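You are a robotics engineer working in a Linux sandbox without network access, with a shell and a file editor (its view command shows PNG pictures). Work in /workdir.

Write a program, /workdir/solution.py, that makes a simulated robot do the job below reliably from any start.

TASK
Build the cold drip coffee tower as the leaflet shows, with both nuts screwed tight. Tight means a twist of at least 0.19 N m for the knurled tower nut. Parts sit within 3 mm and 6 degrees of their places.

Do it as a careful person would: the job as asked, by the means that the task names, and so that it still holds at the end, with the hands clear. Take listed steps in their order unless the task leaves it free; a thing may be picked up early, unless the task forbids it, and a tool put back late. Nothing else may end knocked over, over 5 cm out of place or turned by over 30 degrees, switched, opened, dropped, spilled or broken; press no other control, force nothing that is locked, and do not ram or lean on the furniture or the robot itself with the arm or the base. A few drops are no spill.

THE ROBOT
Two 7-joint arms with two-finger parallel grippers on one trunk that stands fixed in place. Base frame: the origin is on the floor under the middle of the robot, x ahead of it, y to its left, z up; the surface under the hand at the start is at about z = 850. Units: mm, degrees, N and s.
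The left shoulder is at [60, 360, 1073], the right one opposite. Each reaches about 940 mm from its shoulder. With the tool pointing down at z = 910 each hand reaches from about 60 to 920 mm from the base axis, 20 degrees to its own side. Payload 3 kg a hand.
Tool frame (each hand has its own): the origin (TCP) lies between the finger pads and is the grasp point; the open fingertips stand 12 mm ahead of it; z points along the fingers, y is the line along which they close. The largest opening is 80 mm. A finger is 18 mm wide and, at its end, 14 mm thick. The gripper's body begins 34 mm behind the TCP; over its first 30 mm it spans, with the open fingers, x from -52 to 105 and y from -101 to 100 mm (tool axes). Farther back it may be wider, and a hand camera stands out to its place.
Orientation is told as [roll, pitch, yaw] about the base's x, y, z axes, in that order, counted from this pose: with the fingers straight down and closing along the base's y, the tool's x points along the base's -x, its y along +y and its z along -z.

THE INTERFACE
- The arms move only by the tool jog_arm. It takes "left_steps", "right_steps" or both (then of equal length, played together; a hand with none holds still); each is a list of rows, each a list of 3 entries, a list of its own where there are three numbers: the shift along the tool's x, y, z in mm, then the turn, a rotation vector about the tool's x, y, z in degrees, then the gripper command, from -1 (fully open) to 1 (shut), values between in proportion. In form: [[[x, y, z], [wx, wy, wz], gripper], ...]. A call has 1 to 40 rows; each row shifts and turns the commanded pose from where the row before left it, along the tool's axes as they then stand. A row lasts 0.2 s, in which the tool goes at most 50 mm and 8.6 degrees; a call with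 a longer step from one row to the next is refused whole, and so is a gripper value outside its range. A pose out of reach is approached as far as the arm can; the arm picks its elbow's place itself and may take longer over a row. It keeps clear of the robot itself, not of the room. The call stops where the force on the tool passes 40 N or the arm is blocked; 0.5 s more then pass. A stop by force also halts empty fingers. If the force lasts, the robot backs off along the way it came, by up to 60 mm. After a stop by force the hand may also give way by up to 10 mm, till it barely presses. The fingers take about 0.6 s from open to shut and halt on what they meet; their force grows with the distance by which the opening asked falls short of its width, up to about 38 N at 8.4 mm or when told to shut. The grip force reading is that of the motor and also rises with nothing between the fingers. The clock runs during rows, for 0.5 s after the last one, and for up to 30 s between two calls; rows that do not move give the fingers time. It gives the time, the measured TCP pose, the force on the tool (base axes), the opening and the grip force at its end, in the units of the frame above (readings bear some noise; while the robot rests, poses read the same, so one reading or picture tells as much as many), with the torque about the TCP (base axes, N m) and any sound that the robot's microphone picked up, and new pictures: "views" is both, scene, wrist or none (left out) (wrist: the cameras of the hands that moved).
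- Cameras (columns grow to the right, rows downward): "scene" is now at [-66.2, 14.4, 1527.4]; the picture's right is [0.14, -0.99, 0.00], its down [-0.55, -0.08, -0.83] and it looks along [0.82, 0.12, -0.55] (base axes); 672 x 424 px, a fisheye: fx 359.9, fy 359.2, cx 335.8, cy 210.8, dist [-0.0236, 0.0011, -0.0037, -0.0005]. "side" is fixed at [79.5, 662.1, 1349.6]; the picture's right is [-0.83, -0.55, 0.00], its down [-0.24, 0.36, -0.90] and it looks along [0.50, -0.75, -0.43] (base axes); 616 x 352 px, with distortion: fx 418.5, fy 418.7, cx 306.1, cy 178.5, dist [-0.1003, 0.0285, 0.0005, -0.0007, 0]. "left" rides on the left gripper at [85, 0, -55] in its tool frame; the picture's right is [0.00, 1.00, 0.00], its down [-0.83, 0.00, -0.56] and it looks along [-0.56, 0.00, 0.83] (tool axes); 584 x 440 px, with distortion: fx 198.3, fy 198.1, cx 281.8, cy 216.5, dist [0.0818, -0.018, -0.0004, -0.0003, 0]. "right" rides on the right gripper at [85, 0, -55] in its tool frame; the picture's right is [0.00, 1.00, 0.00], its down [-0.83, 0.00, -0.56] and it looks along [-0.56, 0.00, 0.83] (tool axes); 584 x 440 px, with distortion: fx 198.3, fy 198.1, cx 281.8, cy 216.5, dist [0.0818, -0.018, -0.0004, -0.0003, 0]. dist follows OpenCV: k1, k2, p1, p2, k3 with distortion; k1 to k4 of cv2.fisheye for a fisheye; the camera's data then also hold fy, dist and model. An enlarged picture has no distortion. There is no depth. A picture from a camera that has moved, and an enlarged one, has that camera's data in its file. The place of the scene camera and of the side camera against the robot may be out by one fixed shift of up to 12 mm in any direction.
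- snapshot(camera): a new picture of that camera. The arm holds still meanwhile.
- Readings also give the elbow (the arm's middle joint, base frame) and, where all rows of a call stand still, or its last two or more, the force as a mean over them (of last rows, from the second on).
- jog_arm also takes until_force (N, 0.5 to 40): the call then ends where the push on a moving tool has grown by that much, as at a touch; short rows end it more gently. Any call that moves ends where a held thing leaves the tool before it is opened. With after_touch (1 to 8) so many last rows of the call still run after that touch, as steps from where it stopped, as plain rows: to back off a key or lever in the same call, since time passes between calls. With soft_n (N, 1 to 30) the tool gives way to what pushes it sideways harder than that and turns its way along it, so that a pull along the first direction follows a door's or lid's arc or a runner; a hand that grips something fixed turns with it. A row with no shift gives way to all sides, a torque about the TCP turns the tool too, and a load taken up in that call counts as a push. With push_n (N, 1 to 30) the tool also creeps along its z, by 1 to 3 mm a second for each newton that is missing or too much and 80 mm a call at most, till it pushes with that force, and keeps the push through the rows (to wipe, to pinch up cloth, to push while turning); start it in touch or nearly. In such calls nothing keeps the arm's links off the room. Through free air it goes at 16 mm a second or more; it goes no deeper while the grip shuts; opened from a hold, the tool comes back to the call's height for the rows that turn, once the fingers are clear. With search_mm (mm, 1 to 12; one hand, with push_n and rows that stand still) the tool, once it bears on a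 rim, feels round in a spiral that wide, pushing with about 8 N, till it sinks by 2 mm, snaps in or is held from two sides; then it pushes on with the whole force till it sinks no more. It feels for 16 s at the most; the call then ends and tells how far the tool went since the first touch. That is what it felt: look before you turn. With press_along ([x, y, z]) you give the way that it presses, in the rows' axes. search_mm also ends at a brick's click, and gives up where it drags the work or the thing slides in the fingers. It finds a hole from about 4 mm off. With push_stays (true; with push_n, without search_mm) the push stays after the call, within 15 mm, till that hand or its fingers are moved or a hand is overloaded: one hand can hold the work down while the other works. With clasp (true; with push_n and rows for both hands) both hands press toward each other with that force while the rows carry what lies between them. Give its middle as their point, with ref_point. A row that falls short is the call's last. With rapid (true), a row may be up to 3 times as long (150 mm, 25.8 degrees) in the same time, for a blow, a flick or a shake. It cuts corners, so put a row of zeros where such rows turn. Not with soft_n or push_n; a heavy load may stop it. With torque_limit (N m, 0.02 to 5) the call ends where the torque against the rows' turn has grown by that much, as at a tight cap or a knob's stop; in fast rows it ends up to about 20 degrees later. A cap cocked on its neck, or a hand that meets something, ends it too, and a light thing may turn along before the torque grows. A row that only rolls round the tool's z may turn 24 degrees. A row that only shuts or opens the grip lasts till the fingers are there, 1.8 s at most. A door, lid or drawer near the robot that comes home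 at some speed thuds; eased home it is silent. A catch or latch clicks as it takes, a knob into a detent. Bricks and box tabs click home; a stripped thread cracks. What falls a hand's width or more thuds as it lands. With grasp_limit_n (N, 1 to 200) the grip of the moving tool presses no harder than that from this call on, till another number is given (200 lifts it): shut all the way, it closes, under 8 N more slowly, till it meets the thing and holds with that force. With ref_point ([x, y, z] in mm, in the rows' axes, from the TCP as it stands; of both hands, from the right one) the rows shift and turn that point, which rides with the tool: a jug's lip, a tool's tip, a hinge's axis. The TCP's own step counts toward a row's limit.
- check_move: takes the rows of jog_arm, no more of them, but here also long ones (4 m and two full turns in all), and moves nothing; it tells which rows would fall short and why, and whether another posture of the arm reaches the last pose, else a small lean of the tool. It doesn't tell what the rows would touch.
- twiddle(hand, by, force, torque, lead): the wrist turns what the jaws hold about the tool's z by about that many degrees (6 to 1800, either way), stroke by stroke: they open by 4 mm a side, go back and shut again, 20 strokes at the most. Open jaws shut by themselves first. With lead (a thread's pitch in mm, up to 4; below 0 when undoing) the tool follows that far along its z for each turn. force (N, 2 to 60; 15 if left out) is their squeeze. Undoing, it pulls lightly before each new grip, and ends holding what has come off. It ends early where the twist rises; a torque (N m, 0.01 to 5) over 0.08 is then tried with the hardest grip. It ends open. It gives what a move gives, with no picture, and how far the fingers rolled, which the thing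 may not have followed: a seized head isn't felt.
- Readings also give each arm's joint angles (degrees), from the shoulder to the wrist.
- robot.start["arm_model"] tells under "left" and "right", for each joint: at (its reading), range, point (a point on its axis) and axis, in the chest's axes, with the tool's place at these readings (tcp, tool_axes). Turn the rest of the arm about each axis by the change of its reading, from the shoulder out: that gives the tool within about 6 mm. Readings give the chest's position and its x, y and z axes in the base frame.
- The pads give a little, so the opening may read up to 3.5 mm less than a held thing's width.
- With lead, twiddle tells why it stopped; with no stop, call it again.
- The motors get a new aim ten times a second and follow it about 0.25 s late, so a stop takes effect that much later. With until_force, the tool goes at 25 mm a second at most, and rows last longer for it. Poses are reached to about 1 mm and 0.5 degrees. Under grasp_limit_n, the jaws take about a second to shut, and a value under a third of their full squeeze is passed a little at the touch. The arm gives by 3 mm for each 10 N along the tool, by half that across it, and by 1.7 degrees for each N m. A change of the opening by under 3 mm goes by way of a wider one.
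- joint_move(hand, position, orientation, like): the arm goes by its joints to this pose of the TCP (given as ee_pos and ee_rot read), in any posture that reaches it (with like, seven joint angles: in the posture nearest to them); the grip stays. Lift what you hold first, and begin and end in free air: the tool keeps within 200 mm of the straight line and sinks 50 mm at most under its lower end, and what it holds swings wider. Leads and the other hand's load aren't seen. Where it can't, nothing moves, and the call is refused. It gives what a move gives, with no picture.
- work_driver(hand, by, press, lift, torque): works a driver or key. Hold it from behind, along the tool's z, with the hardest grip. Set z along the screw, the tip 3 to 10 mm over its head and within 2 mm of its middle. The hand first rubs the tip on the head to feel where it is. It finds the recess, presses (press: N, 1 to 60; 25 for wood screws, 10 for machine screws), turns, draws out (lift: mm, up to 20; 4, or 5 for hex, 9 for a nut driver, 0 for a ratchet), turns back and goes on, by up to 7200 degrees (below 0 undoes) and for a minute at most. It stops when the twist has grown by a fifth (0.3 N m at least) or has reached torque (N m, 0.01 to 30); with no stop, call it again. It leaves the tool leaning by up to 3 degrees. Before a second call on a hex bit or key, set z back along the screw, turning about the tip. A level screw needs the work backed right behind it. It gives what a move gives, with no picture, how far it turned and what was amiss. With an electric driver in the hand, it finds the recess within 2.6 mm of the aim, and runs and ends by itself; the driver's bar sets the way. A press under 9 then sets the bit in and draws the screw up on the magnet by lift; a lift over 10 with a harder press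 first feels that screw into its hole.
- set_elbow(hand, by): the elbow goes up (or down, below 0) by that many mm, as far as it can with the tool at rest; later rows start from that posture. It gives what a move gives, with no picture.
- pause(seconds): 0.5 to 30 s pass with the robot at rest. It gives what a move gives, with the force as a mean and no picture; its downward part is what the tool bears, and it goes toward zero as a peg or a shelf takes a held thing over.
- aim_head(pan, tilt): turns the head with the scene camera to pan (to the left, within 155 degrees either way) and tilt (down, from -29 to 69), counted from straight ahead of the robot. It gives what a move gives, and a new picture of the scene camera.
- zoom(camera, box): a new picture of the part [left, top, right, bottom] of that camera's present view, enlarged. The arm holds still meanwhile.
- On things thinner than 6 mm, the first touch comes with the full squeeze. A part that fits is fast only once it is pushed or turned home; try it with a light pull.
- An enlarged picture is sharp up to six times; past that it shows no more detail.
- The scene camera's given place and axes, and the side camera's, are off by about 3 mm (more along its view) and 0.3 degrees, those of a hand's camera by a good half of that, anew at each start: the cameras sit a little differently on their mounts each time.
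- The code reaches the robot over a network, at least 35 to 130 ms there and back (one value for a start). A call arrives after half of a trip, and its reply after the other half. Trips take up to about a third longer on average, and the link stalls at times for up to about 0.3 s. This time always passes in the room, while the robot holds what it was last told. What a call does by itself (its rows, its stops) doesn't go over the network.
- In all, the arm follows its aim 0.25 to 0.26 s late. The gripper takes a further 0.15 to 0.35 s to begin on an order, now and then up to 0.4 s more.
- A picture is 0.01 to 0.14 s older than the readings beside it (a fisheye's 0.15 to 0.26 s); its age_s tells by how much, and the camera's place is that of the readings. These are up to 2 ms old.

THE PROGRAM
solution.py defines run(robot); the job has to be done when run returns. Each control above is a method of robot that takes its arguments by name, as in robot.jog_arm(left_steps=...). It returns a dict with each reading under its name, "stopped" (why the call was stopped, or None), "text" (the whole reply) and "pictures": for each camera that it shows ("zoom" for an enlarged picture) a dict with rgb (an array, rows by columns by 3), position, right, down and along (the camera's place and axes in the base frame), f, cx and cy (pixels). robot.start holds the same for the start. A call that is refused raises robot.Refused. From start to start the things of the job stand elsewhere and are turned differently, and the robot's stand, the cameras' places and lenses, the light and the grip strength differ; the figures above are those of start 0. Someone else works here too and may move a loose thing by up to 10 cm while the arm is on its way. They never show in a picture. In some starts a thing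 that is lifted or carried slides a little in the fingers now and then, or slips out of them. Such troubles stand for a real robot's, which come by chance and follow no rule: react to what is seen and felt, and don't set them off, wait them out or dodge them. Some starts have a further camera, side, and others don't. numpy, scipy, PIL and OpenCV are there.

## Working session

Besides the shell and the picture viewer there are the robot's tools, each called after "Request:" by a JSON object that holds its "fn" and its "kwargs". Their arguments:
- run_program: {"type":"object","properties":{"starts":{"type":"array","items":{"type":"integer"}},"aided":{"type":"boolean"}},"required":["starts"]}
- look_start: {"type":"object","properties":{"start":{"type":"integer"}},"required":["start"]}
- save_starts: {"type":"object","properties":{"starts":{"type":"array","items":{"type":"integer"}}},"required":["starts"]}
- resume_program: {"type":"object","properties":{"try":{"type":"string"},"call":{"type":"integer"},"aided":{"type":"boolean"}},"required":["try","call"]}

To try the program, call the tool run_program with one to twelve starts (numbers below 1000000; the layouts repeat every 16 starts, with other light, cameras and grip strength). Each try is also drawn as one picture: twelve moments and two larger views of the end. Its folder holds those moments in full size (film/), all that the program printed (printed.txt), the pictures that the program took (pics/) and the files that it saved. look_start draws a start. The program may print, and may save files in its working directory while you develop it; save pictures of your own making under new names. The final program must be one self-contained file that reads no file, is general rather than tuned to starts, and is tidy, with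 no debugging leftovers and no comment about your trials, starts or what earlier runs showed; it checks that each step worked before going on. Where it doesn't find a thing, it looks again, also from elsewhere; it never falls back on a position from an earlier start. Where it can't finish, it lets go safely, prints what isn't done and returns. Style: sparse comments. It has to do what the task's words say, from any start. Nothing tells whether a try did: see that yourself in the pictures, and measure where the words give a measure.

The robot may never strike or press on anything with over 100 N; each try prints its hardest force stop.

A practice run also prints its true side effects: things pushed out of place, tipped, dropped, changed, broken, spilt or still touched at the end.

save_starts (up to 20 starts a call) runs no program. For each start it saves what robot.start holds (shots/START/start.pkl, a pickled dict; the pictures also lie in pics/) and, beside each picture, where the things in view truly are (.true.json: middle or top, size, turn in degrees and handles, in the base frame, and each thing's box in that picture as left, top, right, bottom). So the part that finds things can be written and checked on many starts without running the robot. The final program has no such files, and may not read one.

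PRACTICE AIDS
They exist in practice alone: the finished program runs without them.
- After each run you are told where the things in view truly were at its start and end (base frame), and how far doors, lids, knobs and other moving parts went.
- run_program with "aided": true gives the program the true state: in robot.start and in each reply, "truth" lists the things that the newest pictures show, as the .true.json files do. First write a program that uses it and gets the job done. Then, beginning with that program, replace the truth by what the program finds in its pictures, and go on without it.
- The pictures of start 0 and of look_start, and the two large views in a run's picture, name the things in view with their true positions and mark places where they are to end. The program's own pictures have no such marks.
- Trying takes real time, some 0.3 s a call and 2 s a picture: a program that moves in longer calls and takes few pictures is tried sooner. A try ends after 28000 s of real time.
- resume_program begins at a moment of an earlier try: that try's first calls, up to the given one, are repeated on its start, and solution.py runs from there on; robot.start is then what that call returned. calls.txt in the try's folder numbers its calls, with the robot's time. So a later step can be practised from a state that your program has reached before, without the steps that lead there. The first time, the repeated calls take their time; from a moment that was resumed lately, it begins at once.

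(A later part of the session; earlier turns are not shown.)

```bash
cd /workdir; ls; ls src dev data 2>/dev/null; wc -l src/*; ls /tmp/*.pkl 2>/dev/null | head -50; free -m
```

```text
data
dev
keep
pics
runs
shots
solution.py
src
start0
data:
c0.pkl
c1.pkl
c10.pkl
c12.pkl
c13.pkl
c2.pkl
c3.pkl
c4.pkl
c5.pkl
c6.pkl
c7.pkl
c8.pkl
c9.pkl
cal.pkl
w0.pkl
w1.pkl
w10.pkl
w12.pkl
w13.pkl
w2.pkl
w3.pkl
w4.pkl
w5.pkl
w6.pkl
w7.pkl
w8.pkl
w9.pkl

dev:
ba.py
base0.py
both.sh
build.py
collect.py
dims.py
ed.py
ep.py
hook.py
lg
mv
off.py
prof.py
rect.py
reobs.py
sheet.py
slides.py
stats.py
t1.py
t10.py
t11.py
t2.py
t3.py
t4.py
t5.py
t6.py
t7.py
t8.py
t9.py
widths.py

src:
10_geometry.py
20_chain.py
30_shapes.py
40_vision.py
45_find.py
50_arm.py
60_plan.py
70_job.py
  112 src/10_geometry.py
  127 src/20_chain.py
  204 src/30_shapes.py
  254 src/40_vision.py
  235 src/45_find.py
  123 src/50_arm.py
  275 src/60_plan.py
  507 src/70_job.py
 1837 total
/tmp/v0.pkl
/tmp/v1.pkl
/tmp/v10.pkl
/tmp/v12.pkl
/tmp/v13.pkl
/tmp/v2.pkl
/tmp/v3.pkl
/tmp/v4.pkl
/tmp/v5.pkl
/tmp/v6.pkl
/tmp/v7.pkl
/tmp/v8.pkl
/tmp/v9.pkl
/tmp/w0.pkl
/tmp/w1.pkl
/tmp/w10.pkl
/tmp/w12.pkl
/tmp/w13.pkl
/tmp/w2.pkl
/tmp/w3.pkl
/tmp/w4.pkl
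/tmp/w5.pkl
/tmp/w6.pkl
/tmp/w7.pkl
/tmp/w8.pkl
/tmp/w9.pkl
               total        used        free      shared  buff/cache   available
Mem:            3984         338        3414          13         459        3646
Swap:              0           0           0
```

```bash
cd /workdir; cat src/70_job.py
```

```text
# ---------------------------------------------------------------- the job

@dataclass(eq=False)
class Step:
    name: str
    support: str
    place: tuple  # in the support's frame
    depth: float
    falls: tuple = (0,)


TWIST, PITCH = 0.28, 1.25  # of the nuts: N m, and mm a turn
STEPS = (Step('carafe', 'base', (0, 0, DECK), 8),
         Step('funnel', 'carafe', (0, 0, 66), 6),
         *(Step('column', 'base', (x, 0, DECK), ROD_TOP - DECK, (0, 15, 35)) for x in (ROD_X, -ROD_X)),
         Step('dark shelf', 'base', (0, 0, DECK + 100), ROD_TOP - DECK - 100),
         Step('grounds glass', 'dark shelf', (0, 0, 0), 10),
         Step('filter', 'grounds glass', (0, 0, 14), 58, (21, 25, 29)),  # the fingers don't fit into the glass
         Step('spreader', 'grounds glass', (0, 0, 66), 6),
         *(Step('column', 'base', (x, 0, DECK + 110), ROD_TOP - DECK - 110, (0, 10)) for x in (ROD_X, -ROD_X)),
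         Step('pale shelf', 'base', (0, 0, DECK + 210), ROD_TOP - DECK - 210),
         *(Step('nut', 'base', (x, 0, DECK + 220), ROD_TOP - DECK - 220) for x in (ROD_X, -ROD_X)),
         Step('valve', 'pale shelf', (0, 0, -14.5), 24.5),
         Step('bung', 'valve', (0, 0, 34.5), 13.5),
         Step('tank', 'bung', (0, 0, 0), 13.5),
         Step('lid', 'tank', (0, 0, 85), 7))


def differs(A, B, shape, distance, angle):
    return norm(apply(A - B, shape.middle)) > distance or norm(rotvec(inv(A) @ B)) > angle


class Job:
    def __init__(self, robot):
        self.robot, readings = robot, dict(robot.start)
        self.arms = [Arm(robot, readings, side) for side in ('left', 'right')]
        self.parts, self.built, self.terrain, self.base = [], {}, None, None
        self.detours, self.tried, self.venture = 0, [], None

    def planner(self, parked=False):
        return Planner(self.arms, self.parts, self.terrain, self.tried, parked)

    @property
    def loose(self):
        return [p for p in self.parts if p.seat is None and p.kind.grips]

    @property
    def tower(self):
        return Shape(*(s for p in self.parts if p.seat is not None for s in p.kind.shape.placed(p.seat)))

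    def set_tower(self, T):
        for part in self.parts:
            if part.seat is not None:
                part.pose = T @ part.seat

    def screens(self, part):
        return [(p.kind.shape, p.pose) for p in self.parts if p is not part and norm((p.middle - part.middle)[:2]) < 200]

    def park(self, arm):
        if np.abs(arm.joints - arm.home_joints).max() > 10:
            self.planner().travel(arm, arm.home, arm.home_joints)

    def take_over(self, arm):
        self.park(next(a for a in self.arms if a is not arm))

    # ------------------------------------------------------------ looking round

    def survey(self, arm, offset=(0, 0)):
        """Top views of this arm's side of the counter."""
        self.take_over(arm)
        views = []
        for x, y, z, pitch in ((440, 400, 1250, 0), (440, 80, 1250, 0), (640, 230, 1215, 4)):
            planner, y = self.planner(), (y + offset[1]) * arm.outward
            goals = np.array([shift(x + offset[0] - back, y, z + back / 2) @ turn(pitch * Y) @ DOWN for back in (0, 60, 140)])
            index, q = arm.chain.postures(goals, (0,))
            for i in np.flatnonzero(planner.clearance(arm, q) > 30)[:1]:
                planner.travel(arm, goals[index[i]], q[i])
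                tiles = [view for near, far in ((260, 600), (590, 1100)) for side in range(-560, 560, 280)
                         if abs(side + 140 - y) < 400
                         for view in arm.look(corners((near, side - 5, COUNTER), (far, side + 285, COUNTER)))]
                views.append(top_view(tiles, COUNTER))
        return views

    def calibrate(self, arm, earlier):
        """Finds how the camera sits on the hand, from pictures of the base taken from several sides."""
        self.take_over(arm)
        planner, views = self.planner(), []
        for goal, joints in planner.vantages(arm, self.base.pose[:3, 3], 430, 6, 1):
            try:
                planner.travel(arm, goal, joints)
            except Blocked:
                continue
            views += arm.look(apply(self.base.pose, corners((-100, -65, 0), (100, 65, 60))))
            if len(views) in (1, 5):
                views += arm.look(apply(self.base.pose, corners((-75, -20, 150), (75, 20, ROD_TOP + 10))))
        if len(views) < 4:
            raise Trouble('the base cannot be seen from enough sides')
        twist, spread = np.zeros(12), np.array([2, 2, 2, 0.2, 0.2, 0.2, 4, 4, 3, 0.05, 0.05, 2])
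        for reach in (3, 2.5, 2, 1.2, 0.7, 0.4, 0.25, 0.2, 0.2):
            mount, T = nudged(arm.mount, arm.mount, twist[:6]), nudged(self.base.pose, self.base.pose, twist[6:])
            for view in views:
                view.camera = view.tool @ mount
            lines = outlines(BASE, T, views, 4)
            twist += pull(lines, [np.dstack([-o.flow(o.view.camera), o.flow(T)]) for o in lines], reach, spread, twist)
        if edge_match(BASE, T, views) < 0.45:
            raise Trouble('the base is not where it was first seen')
        for view in earlier:
            view.camera = view.tool @ mount @ inv(view.tool @ arm.mount) @ view.camera
        arm.mount, self.base.pose = mount, T
        return views

    def prepare(self):
        for arm in self.arms:
            arm.rise(max(1, 1240 - arm.tool[2, 3]))
        surveys = [self.survey(arm) for arm in self.arms]
        for arm, views in zip(self.arms, surveys):
            arm.cast = counter_cast(views)
            for view in views:
                view.cast = arm.cast
        views = sum(surveys, [])
        found = candidates(KINDS['base'], views, ground_grid(*WORK_AREA, COUNTER), 4)
        if not found:
            raise Trouble('the base is not in sight')
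        self.base = Part(KINDS['base'], max(found, key=lambda fit: fit[0])[1], np.eye(4))
        self.parts = [self.base]
        close = sum((self.calibrate(arm, earlier) for arm, earlier in zip(self.arms[::-1], surveys[::-1])), [])
        self.base.pose = max(self.base.pose, self.base.pose @ turn(180 * Z), key=lambda T: name_plate_shows(T, views + close))
        ground = ground_grid(*WORK_AREA, self.base.pose[2, 3])
        self.parts += identify([KINDS['holder']] + [KINDS[step.name] for step in STEPS], views, [ground], self.parts,
                               [(BASE, self.base.pose)])
        self.terrain = Terrain(views, ground, self.parts)

    def look_round(self, arm, point, distance, count, spots):
        """Pictures of the spots from several sides."""
        self.take_over(arm)
        planner, views = self.planner(), []
        for goal, joints in planner.vantages(arm, point, distance, count, 0.3):
            with suppress(Blocked):
                planner.travel(arm, goal, joints)
                views += arm.look(spots)
        return views

    def search_near(self, arm, part):
        """Looks for a part around where it was; it is forgotten if it isn't there."""
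        point = np.r_[part.middle[:2], self.terrain.level]
        self.parts = [p for p in self.parts if p is not part]
        if views := self.look_round(arm, point, 340, 3, point + corners((-150, -150, 0), (150, 150, 40))):
            ground = ground_grid(point - 190, point + 190, point[2])
            self.parts += identify([part.kind], views, [ground], self.parts, self.screens(part))

    def search_tower(self, arm, step):
        """Looks for a missing part on its seat and on the rest of the tower."""
        part = Part(KINDS[step.name], self.seats(step)[0].pose)
        self.parts.append(part)
        foot, top = self.base.pose[:3, 3], max(ROD_TOP, part.skin[:, 2].max() - self.terrain.level)
        spots = apply(self.base.pose, corners((-100, -70, 0), (100, 70, top)))
        views = self.look_round(arm, foot + 0.6 * top * Z, 0.4 * top + 190, 4, spots)
        if self.refit_tower(arm, views) and self.inspect(arm, step, part, views):
            return self.accept(step, part)
        self.parts.remove(part)
        floors = [ground_grid(foot - 130, foot + 130, foot[2] + height) for height in np.arange(DECK, top, 16)]
        self.parts += identify([part.kind], views, floors, self.parts, self.screens(part))

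    def find_tower(self, arm):
        """Looks for the tower around where it was."""
        was, tower, point = self.base.pose, self.tower, self.base.pose[:3, 3]
        views = self.look_round(arm, point, tower.height + 240, 3, point + corners((-190, -190, 0), (190, 190, 150)))
        ground = ground_grid(point - 240, point + 240, point[2])
        rots = [turn(spin * Z) @ pose(rot=was[:3, :3]) for spin in range(-90, 90, 6)]
        seen = sightings(BASE, rots, tone_map(views, ['black', 'walnut', 'beech'], ground + DECK * Z), ground, 3)
        guesses = [was] + [T for poses in seen for T in poses[:3]]
        guesses = [seek(tower, T, views, (12, 12, 0.3, FIXED, FIXED, 7), blurs=(7, 5, 3), tries=1200)[0] for T in guesses]
        score, T = settle(tower, [was] + guesses, views, (3, 3, 0.5, 0.08, 0.08, 2))
        if score < 0.15:
            raise Trouble('the tower is not in sight')
        self.set_tower(T)

    def search_all(self, attempt):
        offset = 45 * circle(5)[2 * attempt % 5]
        views = sum((self.survey(arm, offset) for arm in self.arms), [])
        fixed = [p for p in self.parts if p not in self.loose]
        self.parts = fixed + identify([KINDS[step.name] for step in STEPS if step not in self.built], views,
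                                      [self.terrain.ground], fixed, [(self.tower, self.base.pose)])

    # ------------------------------------------------------------ taking a part

    def seats(self, step):
        support = next(p for p in self.parts if p.seat is not None and p.kind.name == step.support)
        T = pose(apply(support.pose, step.place), self.base.pose[:3, :3])
        return [Target(T, step.depth, fall, support, cost=(fall - step.falls[0]) / 5) for fall in step.falls]

    def rests(self, part):
        """Places to put a part down, to take it again in a better way or with the other hand."""
        shape = part.kind.shape
        tilts = {53: 0, 66: 4, 131: 25} if shape is VALVE else {0: 0, 90: 25} if shape.height > 45 else {0: 0, 30: 5}
        if shape in (FUNNEL, SPREADER, LID):
            tilts[45] = 8

        def stretch(points):
            far = np.max([norm((points - arm.chain.points[1])[..., :2]) for arm in self.arms], 0)
            return (np.maximum(np.abs(far - 650) - 60, 0) / 35) ** 2

        spots = self.terrain.free_spots(min(shape.radius, 35), [p for p in self.parts if p is not part], stretch, 4)
        return [Target(pose(spot), tilt=side, cost=cost + more + 24 + 15 * self.detours)
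                for spot, more in spots for tilt, cost in tilts.items() for side in {tilt, -tilt}]

    def observe(self, arm, part, views):
        """Adds a close picture of the part to the views and fits it anew. Gives whether it is still there."""
        views += arm.look_at(part.middle, part.kind.shape.size + 12)
        guesses, floors, screens = [part.pose], self.terrain.floors(part), self.screens(part)
        if lean(part.pose) > 3:
            guesses += [about(part.middle, turn(10 * part.pose[:3, :3] @ axis)) @ part.pose for axis in circle(4)]
        score, T = fit_loose(part.kind, guesses, views, floors, screens, 2)
        if score < 0.5 or merit(part.kind.shape, T, views[-1:], screens) < 0.35 * part.kind.usual:
            return False
        part.pose = T
        return True

    def choose_grip(self, step):
        parts = [p for p in self.loose if p.kind.name == step.name]
        for part in parts:
            if part.kind.reversible and lean(part.pose) > 100:
                part.pose = part.pose @ about(part.kind.shape.middle, turn(180 * X))
        grip = self.planner(parked=True).best_grip(parts, self.seats(step) + self.rests(parts[0]))
        if not grip:
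            raise Trouble(f'the {step.name} cannot be gripped where it lies')
        return grip

    def pick(self, grip):
        """Gives whether the part is gripped; if not, what is known of its place has changed."""
        arm, part, shape = grip.arm, grip.part, grip.part.kind.shape
        self.take_over(arm)
        planner, planned, views = self.planner(), part.pose, []
        self.venture = arm, part.pose @ grip.grasp
        planner.travel(arm, part.pose @ grip.grasp @ shift(z=-STAND_OFF), grip.joints)
        arm.opening, stand_off = planner.opening(grip.width), arm.tool
        for back in (36, 0):
            if not self.observe(arm, part, views):
                arm.move((stand_off, 20))
                self.search_near(arm, part)
                return False
            if differs(planned, part.pose, shape, 5, 8):
                arm.move((stand_off, 20))
                return False
            goal = part.pose @ grip.grasp @ shift(z=-back)
            arm.move((goal @ shift(z=-28), 5), (goal @ shift(z=-5), 5), (goal, 2), until_force=4)
            if norm(arm.tool[:3, 3] - goal[:3, 3]) > 3.5:
                arm.move((stand_off, 10))
                raise Trouble(f'the hand met something on its way to the {part.kind.name}')
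        arm.grip(0)
        if not -4 < arm.width - grip.width < 2:
            arm.grip(planner.opening(grip.width))
            arm.move((stand_off, 10))
            raise Trouble(f'the fingers missed the {part.kind.name}')
        hold = inv(arm.tool) @ part.pose
        pinch = apply(hold, apply(grip.grasp, 3 * Z))
        arm.load, arm.hold = part, shift(y=-pinch[1]) @ about(pinch, align(hold[:3, 2], hold[:3, 2] * (1, 0, 1))) @ hold
        return True

    # ------------------------------------------------------------ building it in

    def refit_tower(self, arm, views):
        """Gives whether the tower stands about where it did."""
        tower, screens = self.tower, [(arm.load.kind.shape, arm.tool @ arm.hold)] if arm.load else []
        T = polish(tower, self.base.pose, views, (1.5, 1.5, 0.3, 0.05, 0.05, 1), None, screens, (2, 1.2, 0.7, 0.4, 0.2))
        if found := edge_match(tower, T, views, screens, 0.5, 0.01) > 0.36:
            self.set_tower(T)
        return found

    def refit_hold(self, arm, views):
        """Measures how the part sits between the pads, where it can only slide and swivel."""
        kind, frame, T = arm.load.kind, arm.tool @ shift(z=3), arm.tool @ arm.hold
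        spin = 1 if kind.period else 0.15
        kept = polish(kind.shape, T, views, (0.5, 0.15, 0.5, 0.3, 0.7, spin), frame, (), (0.8, 0.4, 0.2, 0.1))
        spread = (4, 0.2, 4, 0.4, 7, 2 * spin)
        slid = polish(kind.shape, seek(kind.shape, T, views, spread, frame, tries=1500)[0], views, spread, frame, (),
                      (0.8, 0.4, 0.2, 0.1))
        fits = [edge_match(kind.shape, T, views, slack=0.15) for T in (kept, slid)]
        arm.hold = inv(arm.tool) @ (slid if fits[1] > 1.2 * fits[0] else kept)

    def carry(self, arm, step):
        """Brings the part over its seat, or else over a free spot. Gives that target and the tool's pose at it."""
        part, shape = arm.load, arm.load.kind.shape
        for _ in range(4):
            planner, held, stood = self.planner(), arm.hold, self.base.pose
            found = planner.best_release(arm, arm.width + 1, self.seats(step) + self.rests(part))
            if not found:
                raise Trouble(f'there is no way to put the {part.kind.name} down')
            target, tool, joints = found
            self.venture = arm, tool
            planner.travel(arm, shift(z=planner.entry(target)) @ tool, joints)
            self.refit_hold(arm, arm.look_at(apply(arm.tool @ arm.hold, shape.middle), shape.size + 12))
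            if target.tilt is None and not self.refit_tower(arm, arm.look(self.base.skin)):
                self.find_tower(arm)
                if differs(stood, self.base.pose, BASE, 3, 3):
                    continue
                planner.travel(arm, shift(z=planner.entry(target)) @ tool, joints)
            if not differs(held, arm.hold, shape, 2.5, 4):
                return target, tool
        raise Trouble(f'the {part.kind.name} does not stay put in the fingers')

    def seated_tool(self, arm, target):
        """The tool pose nearest to the present one that seats the held part."""
        now = arm.tool @ arm.hold
        rot = align(now[:3, 2], target.pose[:3, 2]) @ now
        if period := arm.load.kind.period:
            miss = wrap(heading(target.pose[:3, 0]) - heading(rot[:3, 0]), period)
            rot = turn(miss * (abs(miss) < 12) * target.pose[:3, 2]) @ rot
        return pose(target.pose[:3, 3], rot[:3, :3]) @ inv(arm.hold)

    def line_up(self, arm, step):
        """Measures the held part against the tower from just above. Gives the tool's pose with the part seated."""
        shape = arm.load.kind.shape
        for _ in range(3):
            hover = shift(z=step.depth + 9) @ self.seated_tool(arm, self.seats(step)[0])
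            if arm.tool[2, 3] > hover[2, 3] + 12:
                arm.reach(shift(z=arm.tool[2, 3] - hover[2, 3]) @ hover)
                if arm.move((hover, 40), until_force=5):
                    raise Trouble(f'something is in the way of the {step.name}')
            else:
                arm.reach(hover)
            mouth = self.seats(step)[0].pose[:3, 3] + step.depth * Z
            views = arm.look(self.base.skin) + arm.look_at(mouth + 8 * Z, shape.radius + 14)
            self.refit_hold(arm, views + (arm.look(apply(arm.tool @ arm.hold, shape.skin)) if shape.height > 40 else []))
            self.refit_tower(arm, views)
            goal = self.seated_tool(arm, self.seats(step)[0])
            if norm((goal - hover)[:2, 3]) < 2.5:
                break
        return goal

    def insert(self, arm, step, fall):
        """Lowers the held part onto its seat, trying a little to each side if it meets the rim."""
        depth = step.depth
        for attempt in range(5):
            centre = self.line_up(arm, step)
            arm.call('pause', arm.aim, seconds=0.5)
            free = arm.support
            for offset in 0.45 * (attempt + 1) * circle(12)[attempt % 2::2] if attempt else [np.zeros(3)]:
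                goal = pose(offset) @ centre
                if entered := arm.lower(goal, np.array([2, -0.5, -2, -4]) + depth, free):
                    break
            if entered:
                stride = 16 if step.name == 'column' else 6
                arm.lower(goal, [*np.arange(depth - 9, fall + 3, -stride), fall + 2, fall], free + 2)
            left = arm.tool[2, 3] - goal[2, 3]
            if left < fall + 2.5 or step.name == 'nut' and left < depth - 1:
                return
            arm.glide(shift(z=max(1, depth + 6 - left)) @ arm.aim)
        raise Trouble(f'the {step.name} does not go onto its seat')

    def stroke(self, arm, nut, grasp):
        """Turns the nut a little with a slanted hand. Gives whether it came tight."""
        angle = STROKE / 2
        arm.move((nut @ turn(angle * Z) @ grasp, 10))
        arm.reach(nut @ turn(angle * Z) @ grasp)
        free = arm.twist
        arm.grip(0)
        while angle > -STROKE / 2 and (twist := arm.twist - free) < TWIST:
            angle -= 10 if twist < 0.1 else 2.5
            arm.reach(nut @ turn(angle * Z) @ grasp)
        arm.grip(40)
        return twist >= TWIST

    def screw(self, step, nut):
        """Runs the nut down its rod until the twist says that it is tight. Gives the arm that did it."""
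        seat = self.seats(step)[0].pose
        play = nut.pose[2, 3] - seat[2, 3]
        nut.pose = shift(z=play) @ seat
        grip = self.planner(parked=True).turning_grip(nut)
        arm, grasp = grip.arm, grip.grasp
        self.take_over(arm)
        self.venture = arm, nut.pose @ grasp
        self.planner().travel(arm, shift(z=32) @ nut.pose @ grasp, grip.joints)
        arm.grip(40)
        turns = 0
        while turns < 16:
            self.refit_tower(arm, arm.look(self.base.skin))
            nut.pose = shift(z=max(0, play - PITCH * turns)) @ self.seats(step)[0].pose
            if lean(grasp) > 179:
                arm.glide(pose(apply(nut.pose, grasp[:3, 3]), (align(arm.tool[:3, 2], -Z) @ arm.tool)[:3, :3]))
                reply = arm.call('twiddle', hand=arm.side, by=1800, force=15, torque=TWIST, lead=PITCH)
                tight, turned = 'rose' in str(reply['stopped']), max(abs(reply['fingers rolled']), 700)
            else:
                arm.glide(pose(apply(nut.pose, grasp[:3, 3]), arm.aim[:3, :3]))
                tight, turned = self.stroke(arm, nut.pose, grasp), STROKE
            if tight:
                return arm
            turns += turned / 360
        arm.rise(40)
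        raise Trouble('the nut does not come tight')

    def release(self, arm, room):
        arm.load.pose, arm.load = arm.tool @ arm.hold, None
        arm.grip(arm.width + room)

    def inspect(self, arm, step, part, views):
        """Whether the part sits where it belongs. If it is seen to sit otherwise, that pose is kept."""
        shape, seat, screens = part.kind.shape, self.seats(step)[0].pose, self.screens(part)
        body = VALVE_BODY if shape is VALVE else shape
        seated = polish(body, seat, views, (0.7, 0.7, 0.3, 0.1, 0.1, FIXED), None, screens, (1, 0.6, 0.3, 0.2))
        loose = settle(body, [seated, shift(z=4) @ seated], views, (1.5, 1.5, 2, 4, 4, FIXED), screens)[1]
        fit, rival = (edge_match(body, T, views, screens) / part.kind.usual for T in (seated, loose))
        if rival > max(1.2 * fit, 0.7) and differs(seated, loose, body, 2.5, 5):
            part.pose = loose
            return False
        if fit < 0.6:
            return False
        if shape is VALVE:
            spun, clarity = find_knob(seated, views, screens)
            if clarity > 0.1:
                part.pose = spun
            return clarity > 0.1 and not differs(seat, spun, shape, 3, 3.5)
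        part.pose = seated
        return True

    def put_down(self, arm, tool):
        above = arm.aim
        arm.move((shift(z=8) @ tool, 40), (shift(z=-5) @ tool, 1), until_force=3)
        self.release(arm, 20)
        arm.rise(above[2, 3] - arm.tool[2, 3])
        self.detours += 1

    def fit_in(self, step):
        """One go at a step."""
        if not any(arm.load for arm in self.arms):
            if not self.pick(grip := self.choose_grip(step)):
                return
            grip.arm.rise(self.planner().lift(grip.part))
        arm = next(arm for arm in self.arms if arm.load)
        part, (target, tool) = arm.load, self.carry(arm, step)
        if target.tilt is not None:
            return self.put_down(arm, tool)
        above = arm.tool[2, 3]
        try:
            self.insert(arm, step, target.fall)
            self.release(arm, 10)
            if step.name == 'nut':
                arm.rise(32)
                arm = self.screw(step, part)
            arm.rise(35)
            views = arm.look(self.base.skin) + arm.look_at(part.middle, part.kind.shape.size + 15)
        finally:
            arm.rise(max(15, above - arm.tool[2, 3]))
        self.refit_tower(arm, views)
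        if not self.inspect(arm, step, part, views[-1:]):
            spots = part.middle + (part.kind.shape.size + 10) * corners(-np.ones(3), np.ones(3))
            views = self.look_round(arm, part.middle, self.planner().top - part.middle[2] + 170, 3, spots)
            if not self.inspect(arm, step, part, views):
                return
        self.accept(step, part)

    def accept(self, step, part):
        part.seat, self.built[step] = inv(self.base.pose) @ part.pose, part

    def recover(self, step):
        """Looks for a part that has slipped out of the fingers."""
        for arm in self.arms:
            if part := arm.lost:
                arm.lost, count = None, len(self.parts)
                by_tower = norm((part.middle - self.base.middle)[:2]) < 170
                if by_tower:
                    arm.grip(min(part.kind.grips[0][0], 30))
                    arm.rise(max(15, self.planner().top + 60 - arm.tool[2, 3]))
                    self.parts.remove(part)
                    self.search_tower(arm, step)
                if not by_tower or len(self.parts) < count:
                    self.search_near(arm, part)

    def work_on(self, step):
        self.detours, self.tried = 0, []
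        for attempt in range(14):
            self.venture = None
            try:
                self.recover(step)
                if any(p.kind.name == step.name for p in self.loose):
                    self.fit_in(step)
                else:
                    self.search_all(attempt)
            except Trouble as trouble:
                print(f'{trouble}; trying again')
                self.tried += [self.venture] if self.venture else []
            if step in self.built:
                return
        raise Trouble(f'the {step.name} could not be built in')

    def build(self):
        self.prepare()
        for step in STEPS[len(self.built):]:
            self.work_on(step)

    def let_go(self):
        for arm in self.arms:
            with suppress(Trouble):
                if arm.load and (found := (planner := self.planner()).best_release(arm, arm.width + 1, self.rests(arm.load))):
                    target, tool, joints = found
                    planner.travel(arm, shift(z=planner.entry(target)) @ tool, joints)
                    self.put_down(arm, tool)
                self.park(arm)


def run(robot):
    job = Job(robot)
    try:
        job.build()
    except (Trouble, robot.Refused) as trouble:
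        print(f'Stopped: {trouble}. Not built in:', ', '.join(step.name for step in STEPS if step not in job.built))
    job.let_go()
```

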